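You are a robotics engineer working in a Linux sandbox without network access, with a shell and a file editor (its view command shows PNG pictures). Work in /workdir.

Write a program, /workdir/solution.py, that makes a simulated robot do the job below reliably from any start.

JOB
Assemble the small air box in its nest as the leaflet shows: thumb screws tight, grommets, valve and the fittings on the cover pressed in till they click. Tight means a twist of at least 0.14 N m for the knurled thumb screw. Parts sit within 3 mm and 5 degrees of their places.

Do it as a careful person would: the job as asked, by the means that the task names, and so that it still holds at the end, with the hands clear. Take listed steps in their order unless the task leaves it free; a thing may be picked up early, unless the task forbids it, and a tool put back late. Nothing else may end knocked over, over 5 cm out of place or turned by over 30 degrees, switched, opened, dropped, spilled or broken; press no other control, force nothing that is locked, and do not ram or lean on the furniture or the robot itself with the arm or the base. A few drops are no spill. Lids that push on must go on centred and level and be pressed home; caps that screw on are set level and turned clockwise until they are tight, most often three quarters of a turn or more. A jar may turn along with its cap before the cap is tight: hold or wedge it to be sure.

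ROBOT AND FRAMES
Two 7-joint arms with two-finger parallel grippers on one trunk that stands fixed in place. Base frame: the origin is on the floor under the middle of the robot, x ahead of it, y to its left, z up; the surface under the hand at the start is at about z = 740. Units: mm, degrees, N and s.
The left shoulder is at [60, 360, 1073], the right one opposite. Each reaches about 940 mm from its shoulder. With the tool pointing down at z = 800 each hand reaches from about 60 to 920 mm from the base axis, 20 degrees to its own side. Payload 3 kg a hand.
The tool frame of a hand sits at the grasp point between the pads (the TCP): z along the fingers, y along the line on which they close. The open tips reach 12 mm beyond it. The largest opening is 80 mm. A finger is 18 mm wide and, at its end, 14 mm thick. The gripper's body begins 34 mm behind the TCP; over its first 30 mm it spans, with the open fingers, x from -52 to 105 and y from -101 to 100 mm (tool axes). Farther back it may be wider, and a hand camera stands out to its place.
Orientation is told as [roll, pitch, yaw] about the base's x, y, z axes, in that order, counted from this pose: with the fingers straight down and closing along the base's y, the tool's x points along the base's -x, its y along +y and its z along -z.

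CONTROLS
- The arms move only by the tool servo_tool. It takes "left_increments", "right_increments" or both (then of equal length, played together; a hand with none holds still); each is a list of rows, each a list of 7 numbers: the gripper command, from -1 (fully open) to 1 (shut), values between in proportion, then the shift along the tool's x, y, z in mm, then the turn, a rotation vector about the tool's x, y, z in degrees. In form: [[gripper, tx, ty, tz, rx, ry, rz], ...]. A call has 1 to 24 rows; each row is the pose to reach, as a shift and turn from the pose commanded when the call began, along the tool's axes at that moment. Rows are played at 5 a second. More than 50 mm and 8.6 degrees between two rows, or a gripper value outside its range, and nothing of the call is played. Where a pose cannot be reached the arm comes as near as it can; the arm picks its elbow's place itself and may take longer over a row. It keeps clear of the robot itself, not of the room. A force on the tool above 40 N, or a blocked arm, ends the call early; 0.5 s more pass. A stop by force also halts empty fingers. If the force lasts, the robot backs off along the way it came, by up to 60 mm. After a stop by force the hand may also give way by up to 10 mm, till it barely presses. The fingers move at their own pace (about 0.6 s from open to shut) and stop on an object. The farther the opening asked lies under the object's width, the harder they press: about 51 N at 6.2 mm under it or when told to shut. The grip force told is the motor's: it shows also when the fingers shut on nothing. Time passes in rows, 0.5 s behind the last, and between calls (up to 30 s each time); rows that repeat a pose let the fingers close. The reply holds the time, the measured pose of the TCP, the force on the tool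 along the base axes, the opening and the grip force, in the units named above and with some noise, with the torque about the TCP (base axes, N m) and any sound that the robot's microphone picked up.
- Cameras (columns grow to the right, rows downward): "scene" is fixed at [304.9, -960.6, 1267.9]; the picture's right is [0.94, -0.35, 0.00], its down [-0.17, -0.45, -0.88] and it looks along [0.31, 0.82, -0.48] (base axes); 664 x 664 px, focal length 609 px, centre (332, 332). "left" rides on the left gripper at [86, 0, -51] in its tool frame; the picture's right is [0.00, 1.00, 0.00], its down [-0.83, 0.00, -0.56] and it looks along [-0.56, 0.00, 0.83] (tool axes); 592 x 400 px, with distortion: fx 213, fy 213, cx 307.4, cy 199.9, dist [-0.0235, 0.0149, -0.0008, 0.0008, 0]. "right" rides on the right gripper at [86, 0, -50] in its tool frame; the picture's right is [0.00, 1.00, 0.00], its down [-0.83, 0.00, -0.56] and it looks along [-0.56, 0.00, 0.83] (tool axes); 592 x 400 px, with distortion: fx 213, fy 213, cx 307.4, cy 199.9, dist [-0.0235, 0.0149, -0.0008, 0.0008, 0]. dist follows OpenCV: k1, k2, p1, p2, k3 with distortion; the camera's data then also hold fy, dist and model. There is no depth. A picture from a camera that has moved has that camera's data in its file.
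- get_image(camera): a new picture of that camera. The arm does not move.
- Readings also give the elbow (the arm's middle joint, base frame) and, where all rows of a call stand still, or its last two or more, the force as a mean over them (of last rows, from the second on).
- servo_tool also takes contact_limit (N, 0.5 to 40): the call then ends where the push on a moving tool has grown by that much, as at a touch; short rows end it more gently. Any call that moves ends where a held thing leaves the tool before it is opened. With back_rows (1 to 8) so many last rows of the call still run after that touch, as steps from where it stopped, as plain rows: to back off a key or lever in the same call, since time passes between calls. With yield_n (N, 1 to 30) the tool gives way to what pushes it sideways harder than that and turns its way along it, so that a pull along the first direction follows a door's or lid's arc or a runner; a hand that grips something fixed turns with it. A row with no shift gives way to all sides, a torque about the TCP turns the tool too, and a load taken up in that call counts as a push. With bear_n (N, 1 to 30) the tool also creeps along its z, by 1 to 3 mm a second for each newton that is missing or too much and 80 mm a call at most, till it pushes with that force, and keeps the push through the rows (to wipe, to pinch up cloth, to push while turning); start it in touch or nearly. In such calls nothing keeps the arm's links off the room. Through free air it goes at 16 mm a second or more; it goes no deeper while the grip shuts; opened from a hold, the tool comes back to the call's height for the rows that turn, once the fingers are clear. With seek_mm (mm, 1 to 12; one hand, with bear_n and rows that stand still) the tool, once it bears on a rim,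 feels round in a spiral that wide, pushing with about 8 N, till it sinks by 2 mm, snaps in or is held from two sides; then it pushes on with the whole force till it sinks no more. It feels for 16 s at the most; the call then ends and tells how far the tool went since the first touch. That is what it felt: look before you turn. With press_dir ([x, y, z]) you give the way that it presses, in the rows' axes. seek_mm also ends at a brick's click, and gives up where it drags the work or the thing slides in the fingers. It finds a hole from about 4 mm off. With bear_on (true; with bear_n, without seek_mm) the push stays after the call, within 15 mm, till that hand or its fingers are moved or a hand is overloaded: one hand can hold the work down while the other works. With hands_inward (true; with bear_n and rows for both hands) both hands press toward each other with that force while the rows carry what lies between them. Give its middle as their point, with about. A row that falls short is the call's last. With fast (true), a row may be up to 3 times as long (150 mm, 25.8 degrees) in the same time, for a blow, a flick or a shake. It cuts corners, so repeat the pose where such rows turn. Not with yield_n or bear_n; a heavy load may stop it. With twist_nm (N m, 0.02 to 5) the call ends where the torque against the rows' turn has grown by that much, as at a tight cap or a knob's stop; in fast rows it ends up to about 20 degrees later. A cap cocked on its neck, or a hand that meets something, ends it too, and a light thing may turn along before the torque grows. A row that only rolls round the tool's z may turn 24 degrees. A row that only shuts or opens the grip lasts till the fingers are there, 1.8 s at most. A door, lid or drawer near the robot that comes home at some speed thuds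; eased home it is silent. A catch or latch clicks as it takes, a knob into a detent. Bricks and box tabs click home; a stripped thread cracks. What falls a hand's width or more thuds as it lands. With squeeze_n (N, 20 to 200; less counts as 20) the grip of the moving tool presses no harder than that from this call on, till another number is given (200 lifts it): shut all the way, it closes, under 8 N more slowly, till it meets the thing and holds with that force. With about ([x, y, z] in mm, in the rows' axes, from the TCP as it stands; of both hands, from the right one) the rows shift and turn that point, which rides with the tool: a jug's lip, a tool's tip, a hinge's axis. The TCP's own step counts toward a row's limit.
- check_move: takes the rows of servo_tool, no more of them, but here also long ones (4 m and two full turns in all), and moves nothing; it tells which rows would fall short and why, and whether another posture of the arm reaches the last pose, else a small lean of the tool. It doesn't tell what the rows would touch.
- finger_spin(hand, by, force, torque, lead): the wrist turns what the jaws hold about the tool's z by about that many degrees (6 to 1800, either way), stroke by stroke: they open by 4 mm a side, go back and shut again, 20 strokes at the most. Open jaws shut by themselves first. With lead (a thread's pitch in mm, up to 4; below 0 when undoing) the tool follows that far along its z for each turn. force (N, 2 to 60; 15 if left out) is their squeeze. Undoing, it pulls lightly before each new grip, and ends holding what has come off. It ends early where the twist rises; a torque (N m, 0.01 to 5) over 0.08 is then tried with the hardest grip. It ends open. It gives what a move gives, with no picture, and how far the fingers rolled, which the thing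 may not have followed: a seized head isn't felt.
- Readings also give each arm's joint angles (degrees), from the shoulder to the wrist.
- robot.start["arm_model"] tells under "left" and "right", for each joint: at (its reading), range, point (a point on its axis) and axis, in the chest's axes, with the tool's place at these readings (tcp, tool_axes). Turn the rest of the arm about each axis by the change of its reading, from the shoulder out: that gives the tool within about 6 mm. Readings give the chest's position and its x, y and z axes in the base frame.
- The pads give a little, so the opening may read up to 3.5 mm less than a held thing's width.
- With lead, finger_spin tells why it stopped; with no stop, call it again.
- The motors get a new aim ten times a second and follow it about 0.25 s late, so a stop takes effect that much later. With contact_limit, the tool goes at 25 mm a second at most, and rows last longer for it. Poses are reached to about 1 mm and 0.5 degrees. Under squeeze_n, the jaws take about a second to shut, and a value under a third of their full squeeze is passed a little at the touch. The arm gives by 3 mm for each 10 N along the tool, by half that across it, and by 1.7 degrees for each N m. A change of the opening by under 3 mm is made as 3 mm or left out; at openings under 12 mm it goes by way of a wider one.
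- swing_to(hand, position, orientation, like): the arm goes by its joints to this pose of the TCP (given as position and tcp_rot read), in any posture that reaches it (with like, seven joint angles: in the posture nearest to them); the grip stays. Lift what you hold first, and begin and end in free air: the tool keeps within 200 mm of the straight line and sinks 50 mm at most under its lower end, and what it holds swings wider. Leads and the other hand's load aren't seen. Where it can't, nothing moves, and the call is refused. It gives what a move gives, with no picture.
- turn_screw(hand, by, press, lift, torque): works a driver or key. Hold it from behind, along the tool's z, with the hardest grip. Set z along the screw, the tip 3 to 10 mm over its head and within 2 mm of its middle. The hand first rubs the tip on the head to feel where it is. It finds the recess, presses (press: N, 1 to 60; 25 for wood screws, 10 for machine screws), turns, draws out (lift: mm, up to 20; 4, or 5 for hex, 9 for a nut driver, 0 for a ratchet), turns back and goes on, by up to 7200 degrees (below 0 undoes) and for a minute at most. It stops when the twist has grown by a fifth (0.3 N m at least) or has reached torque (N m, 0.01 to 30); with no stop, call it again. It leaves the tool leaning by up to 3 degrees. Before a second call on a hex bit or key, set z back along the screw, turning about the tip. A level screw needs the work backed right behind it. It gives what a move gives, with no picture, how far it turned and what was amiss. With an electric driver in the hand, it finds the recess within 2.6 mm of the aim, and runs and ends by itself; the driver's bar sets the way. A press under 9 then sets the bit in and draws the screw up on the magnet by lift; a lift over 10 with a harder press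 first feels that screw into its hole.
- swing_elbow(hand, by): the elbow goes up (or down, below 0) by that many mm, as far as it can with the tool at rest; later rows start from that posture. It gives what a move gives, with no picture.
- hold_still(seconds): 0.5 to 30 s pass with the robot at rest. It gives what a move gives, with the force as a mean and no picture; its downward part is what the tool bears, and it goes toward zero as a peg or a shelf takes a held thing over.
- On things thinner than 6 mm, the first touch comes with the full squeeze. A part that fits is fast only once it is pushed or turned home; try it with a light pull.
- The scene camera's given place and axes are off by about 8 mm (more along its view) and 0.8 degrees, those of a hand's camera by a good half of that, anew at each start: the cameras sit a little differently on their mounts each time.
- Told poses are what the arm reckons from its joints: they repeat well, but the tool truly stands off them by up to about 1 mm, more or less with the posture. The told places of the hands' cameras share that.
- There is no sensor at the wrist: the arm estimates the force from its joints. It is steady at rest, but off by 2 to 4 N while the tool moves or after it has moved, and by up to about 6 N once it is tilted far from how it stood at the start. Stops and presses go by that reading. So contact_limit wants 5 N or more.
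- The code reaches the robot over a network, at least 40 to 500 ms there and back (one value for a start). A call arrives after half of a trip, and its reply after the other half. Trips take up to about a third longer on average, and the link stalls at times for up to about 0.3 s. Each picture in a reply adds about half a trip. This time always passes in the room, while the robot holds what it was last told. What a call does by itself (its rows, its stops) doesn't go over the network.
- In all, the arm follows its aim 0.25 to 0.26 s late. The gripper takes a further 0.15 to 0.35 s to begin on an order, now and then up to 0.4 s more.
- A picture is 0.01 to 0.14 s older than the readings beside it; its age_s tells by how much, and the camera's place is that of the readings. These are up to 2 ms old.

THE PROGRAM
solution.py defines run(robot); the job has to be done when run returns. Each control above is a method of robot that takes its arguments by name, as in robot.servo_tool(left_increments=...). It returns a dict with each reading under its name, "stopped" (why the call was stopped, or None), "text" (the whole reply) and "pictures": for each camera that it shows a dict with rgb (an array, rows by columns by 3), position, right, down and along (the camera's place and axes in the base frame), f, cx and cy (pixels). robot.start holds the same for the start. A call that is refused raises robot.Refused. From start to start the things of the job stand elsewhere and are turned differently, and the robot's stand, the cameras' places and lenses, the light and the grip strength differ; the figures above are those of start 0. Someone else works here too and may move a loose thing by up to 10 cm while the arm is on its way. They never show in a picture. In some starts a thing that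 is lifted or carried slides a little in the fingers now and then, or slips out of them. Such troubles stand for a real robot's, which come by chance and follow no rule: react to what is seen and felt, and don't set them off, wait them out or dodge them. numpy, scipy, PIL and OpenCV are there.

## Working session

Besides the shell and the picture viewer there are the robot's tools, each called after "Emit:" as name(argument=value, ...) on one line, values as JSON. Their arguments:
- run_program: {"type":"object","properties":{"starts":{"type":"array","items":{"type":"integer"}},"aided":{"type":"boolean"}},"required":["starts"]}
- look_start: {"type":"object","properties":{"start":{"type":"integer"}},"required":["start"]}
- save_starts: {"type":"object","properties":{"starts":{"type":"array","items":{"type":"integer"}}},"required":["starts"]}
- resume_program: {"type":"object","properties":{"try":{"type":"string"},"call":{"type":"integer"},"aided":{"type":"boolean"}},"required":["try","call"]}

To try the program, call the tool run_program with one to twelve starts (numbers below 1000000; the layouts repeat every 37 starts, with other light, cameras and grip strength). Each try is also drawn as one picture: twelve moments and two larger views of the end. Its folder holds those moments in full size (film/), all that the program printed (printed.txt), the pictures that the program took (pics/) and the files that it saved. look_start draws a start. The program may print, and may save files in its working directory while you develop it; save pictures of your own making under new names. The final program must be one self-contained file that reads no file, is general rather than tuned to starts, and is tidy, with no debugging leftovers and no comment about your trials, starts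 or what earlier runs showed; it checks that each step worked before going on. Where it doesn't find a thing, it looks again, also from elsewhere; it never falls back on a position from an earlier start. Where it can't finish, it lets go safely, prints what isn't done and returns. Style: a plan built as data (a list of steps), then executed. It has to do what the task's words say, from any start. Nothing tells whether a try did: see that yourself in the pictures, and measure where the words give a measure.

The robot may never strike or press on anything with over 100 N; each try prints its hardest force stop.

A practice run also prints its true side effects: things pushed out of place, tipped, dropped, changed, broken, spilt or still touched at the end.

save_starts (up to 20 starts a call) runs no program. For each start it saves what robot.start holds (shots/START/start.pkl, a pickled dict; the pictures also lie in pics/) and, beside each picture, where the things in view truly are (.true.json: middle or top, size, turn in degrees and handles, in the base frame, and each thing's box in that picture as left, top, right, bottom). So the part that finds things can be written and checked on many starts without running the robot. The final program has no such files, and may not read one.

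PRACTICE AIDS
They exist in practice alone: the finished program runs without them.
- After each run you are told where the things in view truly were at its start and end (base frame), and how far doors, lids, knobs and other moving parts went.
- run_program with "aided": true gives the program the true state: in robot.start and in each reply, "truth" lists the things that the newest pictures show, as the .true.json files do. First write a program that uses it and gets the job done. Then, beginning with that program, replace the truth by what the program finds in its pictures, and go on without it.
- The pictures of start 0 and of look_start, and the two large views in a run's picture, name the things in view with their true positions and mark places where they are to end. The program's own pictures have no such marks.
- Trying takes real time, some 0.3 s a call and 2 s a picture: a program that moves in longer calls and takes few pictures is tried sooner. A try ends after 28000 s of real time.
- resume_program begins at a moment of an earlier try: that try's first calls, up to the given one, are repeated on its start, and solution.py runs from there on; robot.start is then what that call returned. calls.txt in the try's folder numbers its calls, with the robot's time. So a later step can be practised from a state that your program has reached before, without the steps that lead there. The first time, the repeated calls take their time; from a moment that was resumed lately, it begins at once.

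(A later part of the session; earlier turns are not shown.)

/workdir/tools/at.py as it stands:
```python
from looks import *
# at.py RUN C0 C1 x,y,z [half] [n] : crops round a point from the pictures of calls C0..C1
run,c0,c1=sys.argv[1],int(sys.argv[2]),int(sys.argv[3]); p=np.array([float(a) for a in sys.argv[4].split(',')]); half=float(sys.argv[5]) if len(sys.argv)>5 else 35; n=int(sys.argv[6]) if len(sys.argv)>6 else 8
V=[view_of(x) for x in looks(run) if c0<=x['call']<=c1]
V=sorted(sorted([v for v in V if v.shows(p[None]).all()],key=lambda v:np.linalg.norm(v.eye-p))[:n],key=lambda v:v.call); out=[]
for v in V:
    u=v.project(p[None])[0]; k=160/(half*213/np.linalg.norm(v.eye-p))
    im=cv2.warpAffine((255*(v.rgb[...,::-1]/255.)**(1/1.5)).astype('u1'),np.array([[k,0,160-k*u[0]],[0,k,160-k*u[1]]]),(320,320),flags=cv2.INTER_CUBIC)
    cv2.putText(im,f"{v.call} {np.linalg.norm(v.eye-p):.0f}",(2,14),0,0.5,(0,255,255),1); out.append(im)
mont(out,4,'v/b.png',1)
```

```bash
cd /workdir && sed -n 1,108p src/25_parts.py
```

```text
# --------------------------------------------------------------------- parts
# A part's z points up once it is fitted, and its origin is the middle of its underside.

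SIGNS = (1, -1)
LUGS = [(70 * a, 77.1 * b) for a in SIGNS for b in SIGNS]
EARS = [(-118, -34), (118, -34), (118, 34)]
VALVE_BOSS, BUNG_BOSS, ELBOW_BOSS, SENSOR_BOSS, TUBE = (-55.9, -22.1), (-47.3, 27.6), (-57.6, -23.3), (-12.1, -18.1), (46, 0)


def walls(z0, z1, lx, ly, thick):
    """Four unseen walls inside a rectangle."""
    return [slab(z0, z1, lx - 6, thick, at=(0, s * (ly - thick) / 2), drawn=False) for s in SIGNS] \
        + [slab(z0, z1, thick, ly - 6, at=(s * (lx - thick) / 2, 0), drawn=False) for s in SIGNS]


def housing():
    pieces = [slab(7.7, 9.5, 178, 118, drawn=False), slab(59, 62, 195.7, 135.7, 11.8, solid=False), window(62, 174.5, 114.5, 7),
              rod(9.5, 19.3, 19.3, at=VALVE_BOSS), bore(19.3, 10.9, at=VALVE_BOSS),
              rod(-121, -88, 34, T=ALONG_X, at=(-33, 24)),
              *walls(9.5, 59, 180, 120, 3), *walls(59, 62, 195.7, 135.7, 10.6)]
    for at in LUGS:
        pieces += [rod(45, 62.2, 17.5, at=at, sides=16), bore(62.2, 4.4, at=at, sides=16)]
    for x, y in EARS:
        rib, upright = np.array([(90, 24.8, 0), (106, 24.8, 0), (90, 40.5, 0)]), frame(R=turn(Z, 180 * (x < 0)) @ turn(X, 90))
        pieces += [rod(21, 24.8, 29.8, at=(x, y)), bore(24.8, 15.5, at=(x, y)),
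                   slab(21, 24.8, 28, 25, at=(np.sign(x) * 104, y), drawn=False),
                   *(Piece(rib - Z, rib + Z, T=flat(0, y + 12 * s, 0) @ upright, drawn=False) for s in SIGNS)]
    for x, s in itertools.product((-74, -21.2, -14.8, 30, 74), SIGNS):
        pieces.append(slab(9.5, 33.3, 2.7, 7, at=(x, s * 53.8)))
    return pieces


def cover():
    pieces = [slab(0, 7, 195.6, 135.6, 11.7), slab(7, 22.7, 180, 120, 11, taper=5), rod(22.7, 57.6, 44, at=TUBE),
              bore(57.6, 41.2, at=TUBE), slab(22.7, 31.7, 18.3, 24.1, 2, at=SENSOR_BOSS),
              window(31.7, 9.4, 13.5, deep=14, at=SENSOR_BOSS)]
    for at in LUGS:
        pieces += [rod(0, 10, 17.2, at=at, sides=16), bore(10, 6.1, at=at, sides=16)]
    for at in (BUNG_BOSS, ELBOW_BOSS):
        pieces += [rod(22.7, 31.5, 19, 16, at=at, sides=16), bore(31.5, 11.6, at=at, sides=16)]
    return pieces


def grid():
    pieces = [slab(0, 8.6, 171.1, 111.1, 6.7, solid=False), window(8.6, 164.1, 104.1, 3), slab(0, 9, 164, 10.7),
              *walls(0, 8.6, 171.1, 111.1, 3.5)]
    for s in SIGNS:
        pieces += [slab(0, 8, 2.5, 104, at=(s * 27.9, 0)), slab(0, 6, 1.8, 104, at=(s * 57.6, 0))]
        pieces += [slab(0, 6, 54, 1.8, at=(s * 55, t * 27.8)) for t in SIGNS]
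    return pieces


def nest():
    """The nest and the two trays that are screwed down behind it, in the housing's frame."""
    pieces = [slab(0, 7.7, 282, 150.2, 7, colour="steel"),
              slab(7.7, 22, 10, 20, at=(-96, -5), drawn=False), slab(7.7, 22, 10, 30, at=(96, 0), drawn=False),
              *(piece for at in EARS for piece in (rod(7.7, 21, 27, at=at, drawn=False), bore(21, 15.5, 13, at=at, drawn=False))),
              *(slab(7.7, 24, 30, 10, at=np.sign(at) * (62, 65.5), drawn=False) for at in LUGS),
              slab(0, 19.3, 289.7, 95.9, 6, at=(0, 165.3), colour="blue"), slab(0, 12.3, 249.8, 95.7, 6, at=(290, 165.2), colour="blue"),
              window(12.3, 114.3, 3.6, deep=12, at=(231.8, 137.1)), window(12.3, 9.6, 13.6, deep=12, at=(198.2, 183.1)),
              bore(12.3, 13, at=(254, 185), sides=16)]
    for y, row in ((142.3, (15, 15, 15, 8.7, 8.7, 8.7)), (188.3, (11, 6.1, 6.1, 6.1, 6.1, 12.9))):
        pieces += [bore(19.3, d, at=(48 * k - 120, y), sides=16) for k, d in enumerate(row)]
    return pieces


def leaflet():
    """The leaflet on its stand, with some of its printed lines."""
    def strip(y0, y1, z):
        return np.array([(210, y1, z), (-210, y1, z), (-210, y0, z), (210, y0, z)])

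    sheet = frame((0, 0, 5.3), turn(X, 60))
    return [Piece(strip(-2.5, 200, 0), strip(149, 153, 262.5), drawn=False), window(0, 420, 297, at=(0, 148.5), T=sheet),
            window(0, 402, 87, at=(0, 51.5), T=sheet), window(0, 160.8, 87, at=(-40.2, 51.5), T=sheet)]


def room():
    """The back wall and the two cartons at it, in the housing's frame."""
    return [slab(0, 500, 1500, 20, at=(0, 447)), slab(0, 119, 142, 180, T=flat(610.3, 321.5, 0, 93.7), colour="card"),
            slab(0, 85, 130, 200, T=flat(-601.2, 330.8, 0, 83), colour="card")]


SHAPES = {
    "housing": Shape(housing(), 3),
    "nest": Shape(nest(), 4),
    "leaflet": Shape(leaflet(), 10),
    "room": Shape(room(), 25),
    "cover": Shape(cover(), 3),
    "grid": Shape(grid(), 3),
    "filter": Shape([slab(0, 19.9, 167.2, 106.2, 4, colour="paper"), slab(19.9, 22.7, 185.8, 125.7, 7.8, solid=False),
                     window(22.7, 161.8, 103.8, 3), *walls(19.9, 22.7, 185.8, 125.7, 11.5),
                     slab(19.9, 24.4, 110, 50, drawn=False), slab(22.7, 36, 50.9, 10.5)], 3),
    "baffle": Shape([slab(0, 21.7, 2.5, 111.6), slab(14, 22, 11.8, 39.4)]
                    + [window(1.25, 7.6, 10.7, at=(-8.2, 15.9 * k - 39.75), T=flat(0, 0, 0, side) @ ALONG_X)
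                       for k in range(6) for side in (0, 180)]),
    "grommet": Shape(lathe((10.1, 13), (18, 21.6)) + [bore(18, 9.1)]),
    "bush": Shape(lathe((17.1, 7.2), (25, 13.4)) + [bore(25, 5.4)]),
    "bushed grommet": Shape(lathe((10.1, 13), (18, 21.6)) + [rod(18, 26.5, 13.4, colour="yellow"), bore(26.5, 5.4)]),
    "valve": Shape(lathe((8, 9.2), (18, 15.5)) + [bore(18, 8.5)]),
    "screw": Shape(lathe((16.2, 4.9), (32.6, 11), (43, 21.3))),
    "bung": Shape(lathe((8, 10.5), (10, 19), (21, 15.7))),
    "straightener": Shape(lathe((13.5, 39.2), (26, 11.9))),
    "cap": Shape(lathe((1.5, 55.1), (12, 51.1), (26.2, 41.3))),
    "elbow": Shape(lathe((8, 10.8), (10, 18.7), (27.5, 15.7), (30.5, 15.7, 10.7))
                   + [rod(0, 25.8, 10.6, T=ALONG_X, at=(-21.9, 0))]),
    "sensor": Shape([slab(0, 11.1, 12.6, 8.6), slab(11.1, 24.1, 26, 18.1), slab(14.5, 23.1, 14.1, 14.1, at=(20, 0), colour="blue")]),
}
```

```bash
cd /workdir && grep -a "!!\|STEP\|heard\|truth\|inspected\|measured\|way " runs/083_start185/log.txt | awk '{c=substr($1,2)+0; if(c>=480) print}' | cut -c1-175 | head -130
```

```text
[483 736s]      heard pop
[485 738s]      heard pop
[490 747s]       truth insert bu z771y89 z772y-117 z759y-25 gr 766 766 sc 715,-87,751t90 co  ho 
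[499 756s]       truth  bu z771y89 z771y-116 z759y-18 gr 766 757 sc 715,-87,751t90 co  ho 
[499 756s] STEP 13 mend  try 1 cpu 93
[504 769s]   inspected bush[576.2  68.3 771.6] t0 s0.18 [-118.5  -33.6   19.1]
[510 782s]   inspected bush[ 576.1 -167.5  771. ] t0 s0.78 [117.3 -33.3  18.5]
[518 791s]   inspected bush[ 643.  -167.8  772.3] t0 s0.00 [117.5  33.5  19.8]
[525 800s]   measured  bush[ 642.5 -165.9  770.8] t16 s0.00 local [115.6  33.1  30.8] moved 2.6 16 (was s0.55)
[525 800s] !! mend: the bush has left its place
[527 802s]       truth  bu z771y89 z771y-116 z759y-18 gr 766 766 757 sc  co  ho 
[527 802s] STEP 6 press grommet try 1 cpu 96
[533 809s]   inspected grommet[ 642.6 -169.1  767.1] t0 s0.14 [118.8  33.2  18.1]
[539 818s]   measured  grommet[ 640.3 -169.9  767.2] t22 s0.11 local [119.6  30.9  27.2] moved 3.7 22 (was s0.65)
[539 818s] !! press (grommet): the grommet has left its place
[541 820s]       truth  bu z771y89 z771y-116 z759y-18 gr 766 766 757 sc 715,-87,751t90 co  ho 
[541 820s] STEP 5 fit_part grommet try 1 cpu 97
[557 842s]   measured  screw[714.5 -87.1 750.7] t90 s0.54 local [ 36.7 104.9  10.7] moved 0.4 1 (was s0.50)
[567 886s]   measured PAIR grommet[ 605.4 -165.4  759. ] t61 s0.51 local [115.1  -4.   19. ] moved 4.3 172 (was s0.49)
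[567 886s]   way R* w20/29 u25r24y-47-d22r6y-144 t90 (12.2/12.5)
[578 931s]      stopped: stopped in row 3 (right hand): the held thing left the tool; the commanded pose is now the measured one
[578 932s] !! fit part (grommet): the grommet has slipped from the hand
[604 963s]   measured  screw[714.5 -87.  750.7] t90 s0.55 local [ 36.6 105.   10.7] moved 0.5 1 (was s0.50)
[605 963s]       truth  bu z771y89 z771y-116 z759y-11 gr 766 766 758 sc 715,-87,751t90 co  ho 
[605 963s] STEP 5 fit_part grommet try 2 cpu 229
[612 1004s]   measured PAIR grommet[ 606.1 -165.7  759. ] t72 s0.55 local [115.5  -3.4  19. ] moved 5.6 176 (was s0.52)
[612 1004s]   way R* w8/21 u37r18y-138-u6y0 t90 (9.6/10.1)
[639 1075s]   measured PAIR grommet[405.8  55.6 750. ] t91 s0.56 local [-105.6 -204.    10. ] moved 4.1 1 (was s0.55)
[639 1075s]   way R w22/36 u46y-90-d45y75 t0H (1.4/2.5)
[657 1110s]      stopped: stopped in row 6 (right hand): the force on the tool passed its limit at 40 N (the readings are from after the stop); the commanded pose is now the m
[660 1114s]       truth insert bu z771y115 z775y-115 z772y-104 gr 768 766 767 sc 715,-87,751t90 co  ho 
[661 1114s]       truth  bu z771y115 z775y-115 z772y-104 gr 768 766 767 sc 715,-87,751t90 co  ho 
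[661 1114s] STEP 6 press grommet try 2 cpu 260
[665 1121s]      heard snap
[667 1124s]       truth  bu z771y115 z771y-104 gr 766 766 sc 715,-87,751t90 co  ho 
[667 1124s] STEP 11 fit_part bush try 1 cpu 261
[668 1124s]       truth  bu z771y115 z771y-104 gr 766 766 sc 715,-87,751t90 co  ho 
[668 1124s] STEP 12 press bush try 1 cpu 261
[675 1135s]       truth  bu z771y115 z771y-104 gr 766 766 sc 715,-87,751t90 co  ho 
[675 1135s] STEP 13 mend  try 2 cpu 261
[683 1150s]   inspected bush[573.6  67.3 767.8] t0 s0.00 [-117.5  -36.2   15.3]
[690 1160s]   measured  bush[575.6  64.2 772.6] t15 s0.00 local [-114.5  -34.2   32.6] moved 3.9 15 (was s0.63)
[690 1160s] !! mend: the bush has left its place
[692 1162s]       truth  bu z771y115 z771y-104 gr 766 766 sc 715,-87,751t90 co  ho 
[692 1162s] STEP 2 press grommet try 1 cpu 262
[698 1168s]   inspected grommet[574.1  67.8 765.2] t0 s0.13 [-118.   -35.7   16.2]
[706 1180s]   measured  grommet[578.2  68.9 767.3] t21 s0.11 local [-119.1  -31.6   27.3] moved 2.9 21 (was s0.45)
[706 1180s] !! press (grommet): the grommet has left its place
[708 1182s]       truth  bu z771y115 z771y-104 gr 766 766 sc 715,-87,751t90 co  ho 
[708 1182s] STEP 1 fit_part grommet try 1 cpu 264
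[729 1208s]   measured  valve[624.9 107.7 749. ] t0 s0.68 local [-158.   15.    9.] moved 0.3 0 (was s0.69)
[729 1208s]   measured  screw[593.4 163.1 747.9] t75 s0.57 local [-213.3  -16.6    7.9] moved 7.6 15 (was s0.54)
[738 1224s]   measured  grommet[532.7 103.7 749. ] t180 s0.58 local [-153.9  -77.2    9. ] moved 0.2 0 (was s0.61)
[738 1224s]   way L w13/27 d30y-120-u44y-0 t90 (2.3/4.8) > L w22/36 u52y-180-d37y-105 t0H (1.3/2.6)
[764 1290s]   measured  grommet[393.7 -77.9 749. ] t180 s0.59 local [  27.9 -215.9    9. ] moved 16.9 74 (was s0.32)
[764 1290s]   way L w13/27 d30y-135-u44y-120 t90 (1.9/4.4) > L w22/36 u52y60-d37y-105 t0H (1.3/2.6)
[771 1319s]      stopped: stopped in row 1 (left hand): the held thing left the tool; the commanded pose is now the measured one
[791 1351s]   measured  grommet[408.5  57.7 750.7] t90 s0.58 local [-107.7 -201.2   10.7] moved 1.1 8 (was s0.43)
[791 1351s]   way L w22/36 u52y58-d37y-90 t0H (2.0/2.9)
[823 1397s]       truth insert bu z771y115 z771y-104 gr 766 767 766 sc 715,-87,751t90 co  ho 
[823 1397s] STEP 2 press grommet try 2 cpu 313
[827 1403s]      heard snap
[829 1406s]       truth  bu z771y115 z771y-104 gr 766 766 766 sc 715,-87,751t90 co  ho 
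[829 1406s] STEP 7 fit_part bush try 1 cpu 313
[838 1424s]   measured  bush[603.1 138.4 746.1] t80 s0.65 local [-188.7   -6.8    6.1] moved 0.2 1 (was s0.64)
[838 1424s]   way L w13/27 u3y-66-u2y-150 t80 (0.9/0.9) > L w13/27 d27y-150-u52y90 t0H (0.5/1.8)
[865 1479s]   measured  bush[689.2 179.9 745.8] t80 s0.58 local [-230.3   79.2    5.8] moved 0.6 2 (was s0.57)
[865 1479s]   way L w13/27 d27y-152-u52y90 t0H (0.5/1.8)
[873 1490s]      stopped: stopped in row 1 (left hand): the held thing left the tool; the commanded pose is now the measured one
[1047 1689s] !! fit part (bush): the bush does not go in
[1057 1706s]       truth  bu z771y115 z771y-104 gr 766 766 766 sc 715,-87,751t90 co  ho 
[1057 1706s] STEP 7 fit_part bush try 2 cpu 334
[1064 1717s]   measured  bush[692.2 181.4 745.8] t80 s0.61 local [-231.8   82.2    5.8] moved 1.6 0 (was s0.73)
[1064 1717s]   way L w13/27 d27y-151-u52y60 t0H (0.9/2.7)
[1229 1912s] !! fit part (bush): the bush does not go in
[1239 1929s]       truth  bu z771y115 z771y-105 gr 766 766 766 sc 715,-87,751t90 co  ho 
[1239 1929s] STEP 7 fit_part bush try 3 cpu 342
[1247 1941s]   measured  bush[689.9 180.8 745.8] t80 s0.65 local [-231.2   79.9    5.8] moved 1.1 0 (was s0.62)
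[1247 1941s]   way L w13/27 u35y30-d45y-120 t0H (1.4/2.9)
[1273 1978s]       truth insert bu z771y115 z771y166 z771y-105 gr 766 766 766 sc 715,-87,751t90 co  ho 
[1274 1978s]       truth  bu z771y115 z771y166 z771y-105 gr 766 766 766 sc 715,-87,751t90 co  ho 
[1274 1978s] STEP 8 press bush try 1 cpu 345
[1282 1990s]       truth  bu z771y115 z771y166 z771y-105 gr 766 766 766 sc 715,-87,751t90 co  ho 
[1282 1990s] STEP 13 mend  try 3 cpu 345
[1290 2006s]   inspected bush[ 575.7 -168.4  770.9] t0 s0.80 [118.2 -33.7  18.4]
[1296 2014s]   inspected bush[ 643.1 -168.6  769.8] t0 s0.17 [118.3  33.7  17.3]
[1303 2030s]   inspected bush[576.3  67.3 770.7] t0 s0.75 [-117.5  -33.5   18.2]
[1304 2030s]       truth  bu z771y115 z771y166 z771y-105 gr 766 766 766 sc 715,-87,751t90 co  ho 
[1305 2031s] STEP 15 fit_part valve try 1 cpu 346
[1317 2049s]   measured  valve[624.9 107.7 749. ] t0 s0.70 local [-157.9   15.     9. ] moved 0.2 0 (was s0.69)
[1317 2049s]   way L w16/30 u8y60-u8y-45 t0H (1.0/1.9)
[1347 2091s]       truth insert bu z771y115 z771y166 z771y-105 gr 766 766 766 sc 715,-87,751t90 co  ho 
[1348 2091s]       truth  bu z771y115 z771y166 z771y-105 gr 766 766 766 sc 715,-87,751t90 co  ho 
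[1349 2092s] STEP 16 press valve try 1 cpu 349
[1359 2101s]      heard snap
[1359 2101s]      stopped: stopped in row 4 (left hand): the force on the tool passed its limit at 40 N (the readings are from after the stop); the commanded pose is now the m
[1361 2104s]       truth  bu z771y115 z771y166 z771y-105 gr 766 766 766 sc 715,-87,751t90 co  ho 
[1362 2104s] STEP 17 inspect bush try 1 cpu 349
[1367 2111s]   inspected bush[576.6  67.4 770.7] t0 s0.70 [-117.6  -33.2   18.2]
[1368 2112s] STEP 18 inspect bush try 1 cpu 349
[1375 2126s]   inspected bush[ 576.1 -168.3  771.3] t0 s0.70 [118.1 -33.4  18.8]
[1376 2127s] STEP 19 inspect bush try 1 cpu 350
[1384 2136s]   inspected bush[ 643.9 -168.3  770.1] t0 s0.16 [118.   34.4  17.6]
[1385 2137s] STEP 20 fit_part grid try 1 cpu 350
[1395 2160s]   measured  grid[714.3 354.6 744. ] t0 s0.54 local [-405.   104.1    4. ] moved 0.3 0 (was s0.54)
[1395 2160s]   way L w11/25 d0y-97-u0y-90 t0H (0.3/0.3)
[1427 2206s]       truth insert bu z771y115 z771y-105 gr 766 766 sc 715,-87,751t90 co  ho 
[1435 2216s]       truth  bu z771y115 z771y166 z771y-105 gr 766 766 766 sc 715,-87,751t90 co  ho 
[1436 2218s] STEP 21 fit_part filter try 1 cpu 355
[1443 2228s]   measured  filter[416.6 271.2 758.1] t0 s0.71 local [-321.2 -193.5   18.1] moved 0.9 0 (was s0.68)
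[1443 2228s]   way L w10/24 u23y-96-u22y90 t0H (0.8/1.1)
[1469 2272s]       truth insert bu z771y115 z771y-105 gr 766 766 sc 715,-87,751t90 co  ho 610,-51
[1476 2279s]       truth  bu z771y115 z771y-105 gr 766 766 sc 715,-87,751t90 co  ho 
[1477 2280s] STEP 22 fit_part cover try 1 cpu 358
[1486 2302s]   measured  cover[ 538.3 -383.6  769.3] t0 s0.63 local [333.4 -70.8  29.3] moved 1.0 0 (was s0.61)
[1486 2302s]   way R w44/58 u8y26-u7y180 t0H (0.2/0.2)
[1518 2345s]       truth insert bu z771y115 z771y166 z771y-105 gr 766 766 766 sc 715,-87,751t90 co 610,-50,832 ho 
[1528 2357s]       truth  bu z771y115 z771y-105 gr 766 766 sc 715,-87,751t90 co 610,-50,832 ho 610,-51
[1529 2358s] STEP 23 locate_base screw try 1 cpu 361
[1537 2369s] STEP 24 fit_part screw try 1 cpu 362
[1545 2382s]   measured  screw[ 798.  -122.7  764.4] t0 s0.62 local [ 72.1 188.4  24.4] moved 0.6 0 (was s0.69)
[1545 2382s]   way R w21/35 d8y30-d8y75 t0H (0.1/0.1)
[1555 2394s]      stopped: stopped in row 1 (right hand): the held thing left the tool; the commanded pose is now the measured one
[1577 2417s]      heard pop
[1579 2420s]       truth insert bu z772y-106 z771y104 z771y-105 gr 766 767 766 sc 687,-120,824t0 715,-87,751t90 co 610,-50,832 ho 
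[1580 2420s]       truth  bu z772y-106 z771y104 z771y-105 gr 766 767 766 sc 687,-120,824t0 715,-87,751t90 co 610,-50,832 ho 
[1580 2420s] STEP 13 mend  try 3 cpu 366
[1587 2430s]   inspected bush[ 575.9 -167.7  770.4] t0 s0.72 [117.5 -33.6  17.9]
[1594 2444s]   inspected bush[ 644.  -167.9  770. ] t0 s0.10 [117.6  34.5  17.5]
[1602 2455s]   measured  bush[ 643.8 -168.2  770.6] t0 s0.15 local [117.9  34.3  30.6] moved 0.5 0 (was s0.00)
```

```bash
cd /workdir && grep -a "!!\|STEP\|heard\|truth\|inspected\|measured\|way " runs/083_start185/log.txt | awk '{c=substr($1,2)+0; if(c>=1600&&c<1800) print}' | cut -c1-175 | head -60; export OMP_NUM_THREADS=1; python3 tools/at.py 083_start185 1586 1602 643.5,-168,775 40 8; sed -n 1,248p src/65_bench.py
```

```text
[1602 2455s]   measured  bush[ 643.8 -168.2  770.6] t0 s0.15 local [117.9  34.3  30.6] moved 0.5 0 (was s0.00)
[1602 2455s] !! mend: the bush has left its place
[1604 2457s]       truth  bu z772y-106 z771y104 z771y-105 gr 766 767 766 sc 687,-120,824t0 715,-87,751t90 co 610,-50,832 ho 
[1604 2457s] STEP 6 press grommet try 2 cpu 368
[1611 2467s]   inspected grommet[ 644.2 -168.8  769.1] t0 s0.39 [118.5  34.7  20.1]
[1625 2492s]   measured PAIR grommet[ 643.9 -168.   769.9] t1 s0.68 local [117.6  34.5  29.9] moved 0.8 1 (was s0.52)
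[1625 2492s] !! press (grommet): the grommet does not sit as deep as it should
[1627 2494s]       truth  bu z772y-106 z771y104 z771y-105 gr 766 767 766 sc 687,-120,824t0 715,-87,751t90 co 610,-50,832 ho 
[1627 2494s] STEP 5 fit_part grommet try 2 cpu 370
[1636 2506s]   measured PAIR grommet[ 644.  -168.   769.7] t0 s0.63 local [117.7  34.6  29.7] moved 0.2 1 (was s0.68)
[1636 2506s]   way R w22/36 d23y90-d23y135 t0 (0.6/0.8)
[1649 2544s]      stopped: stopped in row 13 (right hand): the held thing left the tool; the commanded pose is now the measured one
[1649 2547s] !! fit part (grommet): the grommet has slipped from the hand
[1670 2570s]       truth  bu  gr  sc 715,-87,751t90 co  ho 
[1670 2570s] STEP 5 fit_part grommet try 3 cpu 416
[1691 2642s]      stopped: stopped in row 3 (right hand): the force on the tool passed its limit at 51 N (the readings are from after the stop); the commanded pose is now the 
[1739 2728s]      stopped: stopped in row 13 (right hand): the force on the tool passed its limit at 40 N (the readings are from after the stop); the commanded pose is now the
[1739 2731s]   measured  cap[ 753.2 -385.4  765.4] t0 s0.72 local [335.  144.1  25.4] moved 0.2 0 (was s0.72)
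[1739 2731s]   measured  bung[ 747.9 -320.8  762.8] t0 s0.63 local [270.3 138.7  22.8] moved 0.1 0 (was s0.69)
[1750 2762s]   measured  grommet[ 613.2 -256.1  747.7] t69 s0.16 local [205.9   3.9   7.7] moved 10.1 69 (was s0.41)
[1767 2783s]   measured  screw[714.6 -87.1 750.6] t90 s0.50 local [ 36.7 105.   10.6] moved 0.2 0 (was s0.50)

# ------------------------------------------------------------------ the bench

OPTICS = np.array([(0, 1, 0), (-0.83, 0, -0.56), (-0.56, 0, 0.83)])     # a hand camera's right, down and along
SIGHT = turn(Y, -20) @ Z        # the middle of what it sees beyond the fingers
HAND = np.vstack([BODY[::3], finger_points(80)[::9], finger_points(12)[::9]])
HEADROOM = 66                   # an empty hand travels this far over the table at least, clear of anything not yet seen
LOW = 24                        # a load travels this far over the bare table
ROUNDABOUTS = ([], [(-215, -135)], [(215, -135)], [(-215, -135), (150, -135)], [(215, -135), (-150, -135)],
               [(-215, 65)], [(215, 65)], [(0, -150)])      # points by way of which it may go, in the housing's frame
FIXED = ("housing", "nest", *SCENERY)


def viewpoint(eye, yaw, lean):
    R = turn(Z, yaw) @ turn(Y, lean) @ DOWN
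    return frame(eye - R @ CAMERA, R)


class Bench:
    """What is known of the things on the bench, and the means to get about among them and to look at them."""

    def __init__(self, robot, wanted):
        self.wanted, self.heard = wanted, Hearing()
        self.arms = [Arm(robot, side, self.heard) for side in ("left", "right")]
        self.things, self.fitted, self.refuted, self.last_seen = [], {}, [], {}
        self.obscure = set()        # kinds of which the whole bench has shown no clear one

    @property
    def whole(self):
        x, y = self.the("housing").pose[:2, 3]
        return x - 290, x + 380, y - 590, y + 500

    def around(self, point, reach):
        """The part of the table within reach of a point."""
        x, y = self.the("housing").pose[:2, 3]
        return max(point[0] - reach, x - 348), min(point[0] + reach, x + 430), max(point[1] - reach, y - 735), min(point[1] + reach, y + 735)

    def the(self, kind):
        return next(t for t in self.things if t.kind == kind)

    def loose(self, kind=None):
        return [t for t in self.things if t.kind not in FIXED and t not in self.fitted.values() and kind in (None, t.kind)]

    def missing(self, kind):
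        return max(self.wanted[kind] - sum(t.kind == kind for t in self.things), 0)

    def beside(self, thing):
        return [t for t in self.things if t is not thing and np.linalg.norm(t.middle - thing.middle) < t.shape.radius + thing.shape.radius + 50]

    def relief(self, *without):
        return Relief(t for t in self.things if t not in without)

    def nearer_arm(self, point):
        return self.arms[int(point[1] < self.the("housing").pose[1, 3])]

    def other(self, arm):
        return self.arms[arm is self.arms[0]]

    @staticmethod
    def clear(poses, points, relief):
        lowest = np.min(poses[:, 2, :3] @ points.T, 1) + poses[:, 2, 3]
        return (relief.spare(poses, points, 24) > 12) & (lowest > TABLE + HEADROOM)

    def high_ways(self, arm, goal, points, relief):
        """Ways from over the hand to over a goal at one height, the lowest first."""
        detour = frame((450, (arm.pose[1, 3] + goal[1, 3]) / 2, 0), DOWN)
        for via, height in itertools.product(([], [detour]), np.arange(TABLE + HEADROOM, 1100, 15)):
            corners = [raised(T, max(height - T[2, 3], 0)) for T in (arm.pose, *via, goal)]
            poses = np.array(corners[:1] + [T for pair in itertools.pairwise(corners) for T in arm.chain.sweep(*pair)])
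            if self.clear(poses, points, relief).all():
                yield poses

    def low_ways(self, arm, goal, points, relief):
        """Slow ways that keep close over the bench, those first on which a load has least far to fall."""
        ways = []
        for via in ROUNDABOUTS:
            via = [place(self.the("housing").pose, (*point, 50)) for point in via]
            poses = np.array([arm.pose] + arm.chain.sweep(arm.pose, goal, via, 20))
            over_table, rows = Relief().spare(poses, points, 0), np.arange(len(poses))
            needed = poses[:, 2, 3] + np.maximum(12 - relief.spare(poses, points, 24), LOW - over_table)
            needed[[0, -1]] = np.maximum(needed, poses[:, 2, 3])[[0, -1]]
            lifts = np.max(needed - 14 * abs(rows - rows[:, None]), 1) - poses[:, 2, 3]
            ways.append((np.sum((over_table + lifts) ** 2), shifted(poses, lifts[:, None] * Z)))
        yield from (poses for _, poses in sorted(ways, key=lambda way: way[0]))

    def cross(self, arm, goal, opening):
        """Up, across and down."""
        room = arm, goal, np.vstack([HAND, arm.held.skin[::5]]) if arm.held else HAND, self.relief()
        ways = self.high_ways(*room), self.low_ways(*room)
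        for poses in itertools.chain(*(ways[::-1] if arm.held else ways)):
            up, down = between(arm.pose, poses[0], 30), between(poses[-1], goal, 30)
            if arm.chain.can_follow([arm.pose, *up, *poses, *down]):
                if poses[0, 2, 3] > arm.pose[2, 3] + 0.1:
                    arm.follow(up)
                arm.raise_elbow()
                return arm.follow([*poses[1:], *[poses[-1], *down] * int(poses[-1, 2, 3] > goal[2, 3] + 0.1)], opening)
        raise Setback(f"no way for the {arm.side} hand")

    def go(self, arm, goal, opening=None):
        """Takes the hand to a goal. An arm that is stuck at its limits starts again from home."""
        try:
            self.cross(arm, goal, opening)
        except Setback as setback:
            if isinstance(setback, Lost) or "out of reach" not in arm.trouble and arm.chain.leeway(arm.pose[None])[0] > 3:
                raise
            arm.unwind()
            self.cross(arm, goal, opening)

    def park(self, arm):
        if not arm.parked:
            self.go(arm, arm.home, 80)
            if abs(arm.joints[2]) > 45:
                arm.unwind()

    def travel(self, arm, goal, opening=None):
        """One arm works at a time: the other makes way first. An arm whose shoulder has wound up goes by way of home."""
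        self.park(self.other(arm))
        if abs(arm.joints[2]) > 110 and not arm.held:
            self.park(arm)
        self.go(arm, goal, opening)

    def look_round(self, arm, points, distances, count, relief):
        """So many pictures that show the points well and from different sides."""
        cells = np.unique(np.round((points - points.mean(0))[:, :2] / (0.45 * distances[0])), axis=0, return_inverse=True)[1].ravel()
        aims = np.array([points[cells == k].mean(0) for k in range(cells.max() + 1)])
        R = (turn(Z, np.arange(0, 360, 30))[:, None] @ turn(Y, np.array([-25, -8, 10])) @ DOWN).reshape(-1, 3, 3)
        tools = np.concatenate([frame(aims[:, None] - R @ (CAMERA + d * SIGHT), R).reshape(-1, 4, 4) for d in distances])
        tools = tools[(arm.chain.solve(tools)[1] > 8) & self.clear(tools, HAND, self.relief())]
        postures, points = arm.chain.solve(np.concatenate([tools, [arm.pose]]))[0], points.astype("f4")
        rays = points - (tools[:, None, :3, :3] @ CAMERA + tools[:, None, :3, 3]).astype("f4")
        right, down, along = np.moveaxis(rays @ (tools[:, :3, :3] @ OPTICS.T).astype("f4"), -1, 0)
        shown = (abs(right) < 1.05 * along) & (down > -0.8 * along) & (down < 0.22 * along)
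        for share in (0.03, 0.06, 0.1, 0.15, 0.21, 0.28, 0.4):
            shown &= relief.at(points - share * rays) < points[:, 2] - share * rays[..., 2]
        worth, rays = shown * np.minimum(distances[0] / np.linalg.norm(rays, axis=-1), 1) ** 2, unit(rays)
        gains, chosen = worth / (1 + abs(postures[:-1] - postures[-1]).max(1, keepdims=True) / 500).astype("f4"), []
        while len(chosen) < count and gains.any():
            chosen.append(np.argmax(gains.sum(1)))
            gains *= 1 - worth[chosen[-1]] * (0.3 + 0.7 * np.sum(rays * rays[chosen[-1]], -1).clip(0) ** 6)
            gains[chosen[-1]] = 0
        views, here = [], -1
        while chosen:
            here = min(chosen, key=lambda c: max(gap(arm.pose, tools[c])[0] / 5, *abs(postures[c] - postures[here])))
            chosen.remove(here)
            with contextlib.suppress(Setback):
                self.travel(arm, tools[here], 80)
                views.append(arm.look())
        return views

    def look_over(self, box, distance, count, arms):
        """Pictures of a region, each arm taking the part on its side."""
        relief, points = self.relief(), lattice(box, [8], distance / 6).reshape(-1, 3).astype(float)
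        points = points[Relief(t for t in self.things if t.kind in SCENERY).at(points, 10) == TABLE]
        points[:, 2] += relief.at(points)
        shares = [points[[len(arms) == 1 or self.nearer_arm(p) is arm for p in points]] for arm in arms]
        return [view for arm, share in zip(arms, shares) if len(share)
                for view in self.look_round(arm, share, (distance, 1.3 * distance), round(count * len(share) / len(points)), relief)]

    def survey(self):
        """Finds the nest, corrects the cameras on it, and finds the parts."""
        views = []
        for arm, ys in ((self.arms[1], (-140, 30)), (self.arms[0], (300, 120)), (self.arms[1], (-330, -60))):
            for x, y in ((470, ys[0]), (600, ys[0]), (600, ys[1]), (470, ys[1])):
                self.travel(arm, viewpoint((x, y, TABLE + 220), 0, 15), 80)
                views.append(arm.look())
            station = find_station(views)
            if station[1].score > LIKELY:
                break
        else:
            raise Setback("the housing is not to be seen")
        self.things = station + [Thing("room", SHAPES["room"], station[0].pose)] \
            + [Thing("leaflet", SHAPES["leaflet"], station[0].pose @ flat(x, 230, 0)) for x in (-28, 28)]
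        views += self.look_over(self.whole, 225, 40, self.arms[::-1])
        calibrate(station, views_by(station[1], views))
        self.the("room").pose, leaflet = station[0].pose, find_leaflet(views, station[0].pose)
        if leaflet.score > LIKELY:      # or else all the space in which it may stand is kept clear of
            self.things[3:] = [leaflet]
        self.take_stock(views, self.whole)

    def take_stock(self, views, box, sought=None):
        """Forgets the loose things that pictures of a region don't bear out, and looks in them for those that are missing."""
        for thing in self.loose():
            inside = np.all((box[::2] < thing.middle[:2] - 10) & (thing.middle[:2] + 10 < box[1::2]))
            if inside and self.measured(thing, views).score < (LIKELY if thing.kind in LARGE else CLEAR):
                self.forget(thing)
        for kind in (k for k in LARGE if k in self.wanted and self.missing(k)):
            thing = find_large(kind, views, self.things)
            if thing and thing.score > LIKELY:
                self.things.append(thing)
        self.things += find_small({k: self.missing(k) for k in SMALL}, views, self.things, box, self.refuted, sought)

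    def measured(self, thing, views):
        """A loose thing as new pictures show it."""
        others = self.beside(thing)
        views = nearest_views(thing, views, 5, others)
        if thing.kind in LARGE:
            return fit(thing, views, others, (9, 6, 4, 3, 2, 1.5))
        relief = self.relief(thing)
        best, centre = at_rest(judged(fit(thing, views, others), views, others, relief), views, others, relief), thing.skin.mean(0)
        for _ in range(2):      # it may have rolled a little
            best = max(best, best_near(thing.kind, centre, views, others, relief), key=lambda t: t.score)
            if best.score > 0.5 or np.linalg.norm(best.skin.mean(0) - centre) < 3:
                break
            centre = best.skin.mean(0)
        return with_bush(best, views, others) if best.shape is SHAPES["grommet"] else best

    def forget(self, thing):
        self.things.remove(thing)
        self.last_seen[thing.kind] = thing.middle

    def refute(self, thing):
        self.forget(thing)
        self.refuted.append(thing)

    def examine(self, arm, thing):
        """Has a close look at a loose thing, and at what stands beside it. False if that doesn't bear it out."""
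        distances = np.array((150, 190, 240) if thing.shape.radius > 50 else (125, 155, 195, 250))
        seen, views, least = thing, [], LIKELY if thing.kind in self.obscure or thing.kind in LARGE else CLEAR
        for count, farther in ((3, 0), (4, 12)):
            views += self.look_round(arm, seen.skin[::len(seen.skin) // 30], distances + farther, count, self.relief(thing))
            seen = self.measured(thing, views)
            if not 0.27 < seen.score < 0.46:
                break
        for other in set(self.beside(thing)) & set(self.loose()):
            other.pose = self.sighted(other, views).pose
        if seen.score < least:
            self.refute(thing)
            return False
        thing.shape, thing.pose, thing.score = seen.shape, seen.pose, seen.score
        for other in self.loose():      # two things can't be in one place
            if other is not thing and thing.shape.depth(place(inverse(thing.pose), other.middle[None])) > 1:
                self.forget(other)
        return True

    def sighted(self, thing, views):
        """A thing whose pose is known well, as the hand sees it from where it is now."""
        seen = fit(thing, views, self.beside(thing), (4, 3, 2, 1.5), NEARLY, thing)
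        return seen if seen.score > LIKELY and gap(seen.pose, thing.pose)[0] < 4 else thing

    def search(self, kind):
        """Looks for a part, first where one was last seen and then all over the bench. Pauses after each patch."""
        origin = self.the("housing").middle
        last = self.last_seen.get(kind, origin)
        patches = [origin + (x, y, 0) for x in (-200, 30, 260) for y in range(-520, 521, 260)]
        for middle in [last] * (kind in self.last_seen) + sorted(patches, key=lambda p: np.linalg.norm(p - last)):
            box = self.around(middle, 150)
            self.take_stock(self.look_over(box, 175, 8, [self.nearer_arm(middle)]), box, kind)
            yield
```

View /workdir/v/b.png

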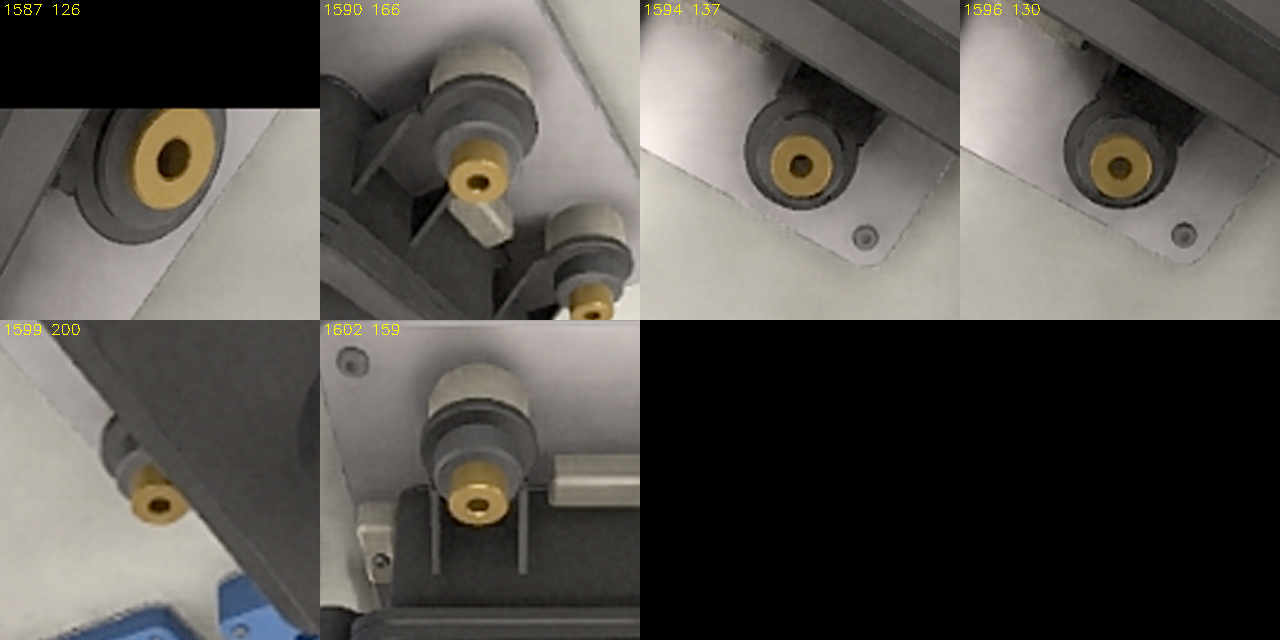

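```bash
cd /workdir && grep -a "!!\|STEP\|heard\|inspected\|measured\|way \|REFUTED\|stock" runs/083_start182/log.txt | awk '{c=substr($1,2)+0; if(c<1000) print}' | cut -c1-165 | head -90
```

```text
[0 0s] STEP 0 survey  try 1 cpu 1
[101 174s]   stock(44 views): cover[ 471.6 -192.5  768.8] t0 s0.63 grid[781.1 393.  744.5] t0 s0.49 filter[547.2 396.6 758. ] t0 s0.67 cap[ 815.2 -303.1  763. ] t24 
[102 206s] STEP 1 fit_part grommet try 1 cpu 45
[108 222s]   measured  grommet[721.  478.9 749. ] t0 s0.56 local [-379.4  111.4    9. ] moved 0.2 0 (was s0.68)
[108 222s]   way L w22/36 u0y-135-d0y-90 t0H (0.1/0.1)
[138 278s] STEP 2 press grommet try 1 cpu 50
[142 285s]      heard snap
[145 291s] STEP 3 fit_part grommet try 1 cpu 51
[154 313s]   measured  grommet[828.3 381.2 752.3] t48 s0.47 local [-281.6  218.7   12.3] moved 0.9 1 (was s0.49)
[154 313s]   way L w11/25 d0y4-d0y0 t0 (1.3/1.3)
[164 336s]   measured  grid[781.4 393.  744.2] t0 s0.48 local [-293.5  171.7    4.2] moved 0.4 0 (was s0.49)
[164 336s]   way L w11/25 u0y4-d0y0 t0 (1.3/1.3)
[192 397s]   measured  grid[610.4 658.9 744.2] t0 s0.44 local [-559.4    0.9    4.2] moved 0.7 0 (was s0.41)
[201 417s]   measured  grid[609.7 659.  744.1] t0 s0.47 local [-559.5    0.1    4.1] moved 0.9 0 (was s0.41)
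[210 435s]   measured  grommet[828.8 382.6 753.6] t53 s0.00 local [-283.   219.2   13.6] moved 2.0 7 (was s0.47)
[210 435s]   REFUTED grommet[828.3 381.4 752.2] t48 s0.47
[220 458s]   measured  grommet[783.5 434.3 749. ] t180 s0.48 local [-334.8  173.9    9. ] moved 4.4 21 (was s0.54)
[220 458s]   way L w13/27 d30y-60-u44y90 t90 (1.9/4.8) > R w22/36 u45y-90-d45y90 t0H (1.0/2.1)
[231 500s]      stopped: stopped in row 1 (left hand): the held thing left the tool; the commanded pose is now the measured one
[258 557s]   measured  grommet[429.2  35.5 748.8] t62 s0.53 local [  63.9 -180.7    8.8] moved 6.6 36 (was s0.40)
[258 557s]   way R w22/36 u47y-90-d15y90 t0H (1.4/1.5)
[269 583s]      stopped: stopped in row 1 (right hand): the held thing left the tool; the commanded pose is now the measured one
[290 620s] STEP 4 press grommet try 1 cpu 89
[294 627s]      heard snap
[297 633s] STEP 5 fit_part grommet try 1 cpu 89
[317 671s]   measured  valve[759.9 258.9 749. ] t0 s0.67 local [-159.3  150.2    9. ] moved 0.8 0 (was s0.52)
[317 671s]   measured  screw[819.4 290.3 750.7] t90 s0.48 local [-190.8  209.7   10.7] moved 0.5 0 (was s0.50)
[317 671s]   stock(8 views): | missing ['grommet']
[337 712s]   measured  valve[759.9 258.5 749. ] t0 s0.65 local [-158.9  150.2    9. ] moved 0.5 0 (was s0.52)
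[337 712s]   measured  screw[819.  290.6 750.7] t90 s0.45 local [-191.   209.3   10.7] moved 0.2 1 (was s0.50)
[337 712s]   stock(8 views): | missing ['grommet']
[355 752s]   measured  filter[547.4 397.  757.9] t0 s0.67 local [-297.6  -62.3   17.9] moved 1.1 0 (was s0.67)
[355 752s]   measured  valve[760.1 258.5 749. ] t0 s0.65 local [-158.9  150.3    9. ] moved 0.5 0 (was s0.52)
[355 752s]   stock(8 views): | missing ['grommet']
[373 815s]   stock(8 views): | missing ['grommet']
[391 850s]   measured  screw[798.1  75.5 765.1] t0 s0.63 local [ 24.  188.3  25.1] moved 0.2 0 (was s0.55)
[391 850s]   stock(8 views): | missing ['grommet']
[407 886s]   measured  grid[610.1 659.  743.9] t0 s0.50 local [-559.5    0.6    3.9] moved 0.5 0 (was s0.47)
[407 886s]   stock(8 views): grommet[655.7 643.3 751.3] t45 s0.51 | missing []
[418 937s]   measured  grommet[656.1 644.2 751.8] t48 s0.46 local [-544.7   46.6   11.8] moved 1.1 6 (was s0.51)
[418 937s]   way L w11/25 d0y-0-d0y0 t0 (0.3/0.3)
[427 958s]   measured  grid[610.7 659.1 744.3] t0 s0.47 local [-559.6    1.1    4.3] moved 0.7 1 (was s0.47)
[427 958s]   way L w11/25 u0y-0-d0y0 t0 (0.3/0.3)
[453 1012s]   measured  grid[770.6 458.7 743.9] t1 s0.49 local [-359.2  161.     3.9] moved 1.0 1 (was s0.45)
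[462 1032s]   measured  grommet[655.1 641.9 750.4] t32 s0.00 local [-542.4   45.5   10.4] moved 2.6 17 (was s0.46)
[462 1032s]   REFUTED grommet[656.6 643.6 751.8] t48 s0.46
[484 1074s]   measured  bush[722.9 131.5 754.7] t0 s0.53 local [-32.  113.2  14.7] moved 0.4 0 (was s0.55)
[484 1074s]   stock(8 views): grommet[680.3  81.5 766.5] t67 s0.30 | missing []
[493 1127s]   measured  grommet[682.3  79.5 767.6] t105 s0.30 local [20.  72.5 27.6] moved 3.0 40 (was s0.30)
[502 1148s]   measured  grommet[688.8  90.8 759.8] t67 s0.24 local [ 8.7 79.  19.8] moved 14.3 133 (was s0.30)
[502 1148s]   REFUTED grommet[680.3  81.5 766.5] t67 s0.30
[522 1190s]   measured  filter[547.5 397.4 758.3] t0 s0.65 local [-297.9  -62.2   18.3] moved 0.5 0 (was s0.67)
[522 1190s]   stock(8 views): | missing ['grommet']
[540 1242s]   stock(8 views): | missing ['grommet']
[557 1277s]   measured  bush[466.9 128.7 752.5] t0 s0.68 local [ -29.2 -142.9   12.5] moved 0.2 0 (was s0.66)
[557 1277s]   stock(8 views): | missing ['grommet']
[580 1334s]   measured  elbow[ 913.7 -157.7  748.4] t90 s0.43 local [257.3 303.8   8.4] moved 0.4 1 (was s0.59)
[580 1334s]   measured  straightener[ 768.6 -195.6  765.3] t0 s0.59 local [295.2 158.7  25.3] moved 0.4 0 (was s0.59)
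[580 1334s]   measured  screw[785.1 -53.5 754.7] t75 s0.46 local [153.1 175.2  14.7] moved 0.6 1 (was s0.54)
[580 1334s]   measured  screw[740.6 -69.5 763. ] t90 s0.51 local [169.  130.7  23. ] moved 0.7 0 (was s0.51)
[580 1334s]   measured  sensor[785.3 -99.4 755. ] t0 s0.56 local [199.  175.4  15. ] moved 0.7 0 (was s0.64)
[580 1334s]   stock(8 views): | missing ['grommet']
[598 1369s]   measured  bung[ 670.3 -167.1  750.5] t0 s0.63 local [266.7  60.4  10.5] moved 0.7 0 (was s0.63)
[598 1369s]   measured  bush[ 661.5 -241.1  752.5] t0 s0.73 local [340.6  51.6  12.5] moved 0.2 0 (was s0.62)
[598 1369s]   measured  straightener[ 768.7 -194.6  765.3] t0 s0.59 local [294.2 158.7  25.3] moved 1.3 0 (was s0.59)
[598 1369s]   measured  screw[740.6 -69.2 763. ] t90 s0.53 local [168.7 130.7  23. ] moved 1.0 0 (was s0.51)
[598 1369s]   stock(8 views): grommet[ 501.6 -220.8  791.9] t15 s0.39 | missing []
[605 1414s]   measured  grommet[ 515.2 -227.5  797.6] t132 s0.24 local [326.9 -94.7  57.6] moved 16.1 130 (was s0.39)
[605 1414s]   REFUTED grommet[ 501.6 -220.8  791.9] t15 s0.39
[622 1445s]   measured  cover[ 471.6 -192.3  769.5] t0 s0.68 local [ 291.8 -138.3   29.5] moved 0.3 0 (was s0.63)
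[622 1445s]   stock(8 views): | missing ['grommet']
[642 1515s]   measured  cap[ 815.6 -302.1  764.2] t24 s0.61 local [401.7 205.7  24.2] moved 1.6 1 (was s0.62)
[642 1515s]   stock(8 views): | missing ['grommet']
[667 1564s]   measured  baffle[ 681.8 -403.7  751. ] t0 s0.47 local [503.2  71.8  11. ] moved 0.7 0 (was s0.50)
[667 1564s]   stock(8 views): | missing ['grommet']
[693 1621s]   stock(8 views): | missing ['grommet']
[711 1658s]   measured  cover[ 471.5 -192.4  769.5] t0 s0.68 local [ 291.8 -138.4   29.5] moved 0.4 0 (was s0.63)
[711 1658s]   stock(8 views): grommet[ 508.3 -211.2  792.2] t17 s0.41 | missing []
[717 1701s]   measured  grommet[ 506.2 -216.4  799.1] t37 s0.30 local [ 315.9 -103.7   59.1] moved 9.0 33 (was s0.41)
[727 1720s]   measured  grommet[ 506.2 -216.5  799.2] t38 s0.29 local [ 316.  -103.7   59.2] moved 9.1 33 (was s0.41)
[727 1720s]   REFUTED grommet[ 508.3 -211.2  792.2] t17 s0.41
[744 1752s]   measured  cover[ 471.5 -192.4  769.5] t0 s0.68 local [ 291.8 -138.4   29.5] moved 0.3 0 (was s0.63)
[744 1752s]   stock(8 views): | missing ['grommet']
[760 1808s]   measured  bung[ 670.  -167.2  750.5] t0 s0.61 local [266.7  60.1  10.5] moved 0.5 0 (was s0.63)
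[760 1808s]   measured  bush[ 661.5 -240.9  752.5] t0 s0.63 local [340.4  51.6  12.5] moved 0.4 0 (was s0.62)
[760 1808s]   measured  straightener[ 768.6 -194.9  766.5] t0 s0.68 local [294.5 158.7  26.5] moved 1.6 0 (was s0.59)
[760 1808s]   measured  screw[740.3 -69.1 762.9] t90 s0.52 local [168.7 130.5  22.9] moved 1.1 1 (was s0.51)
[760 1808s]   stock(8 views): grommet[656.4 -18.3 776. ] t121 s0.31 | missing []
[766 1851s]   measured  grommet[655.3 -16.1 774.7] t125 s0.10 local [115.7  45.5  34.7] moved 2.8 4 (was s0.31)
[766 1851s]   REFUTED grommet[656.4 -18.3 776. ] t121 s0.31
```

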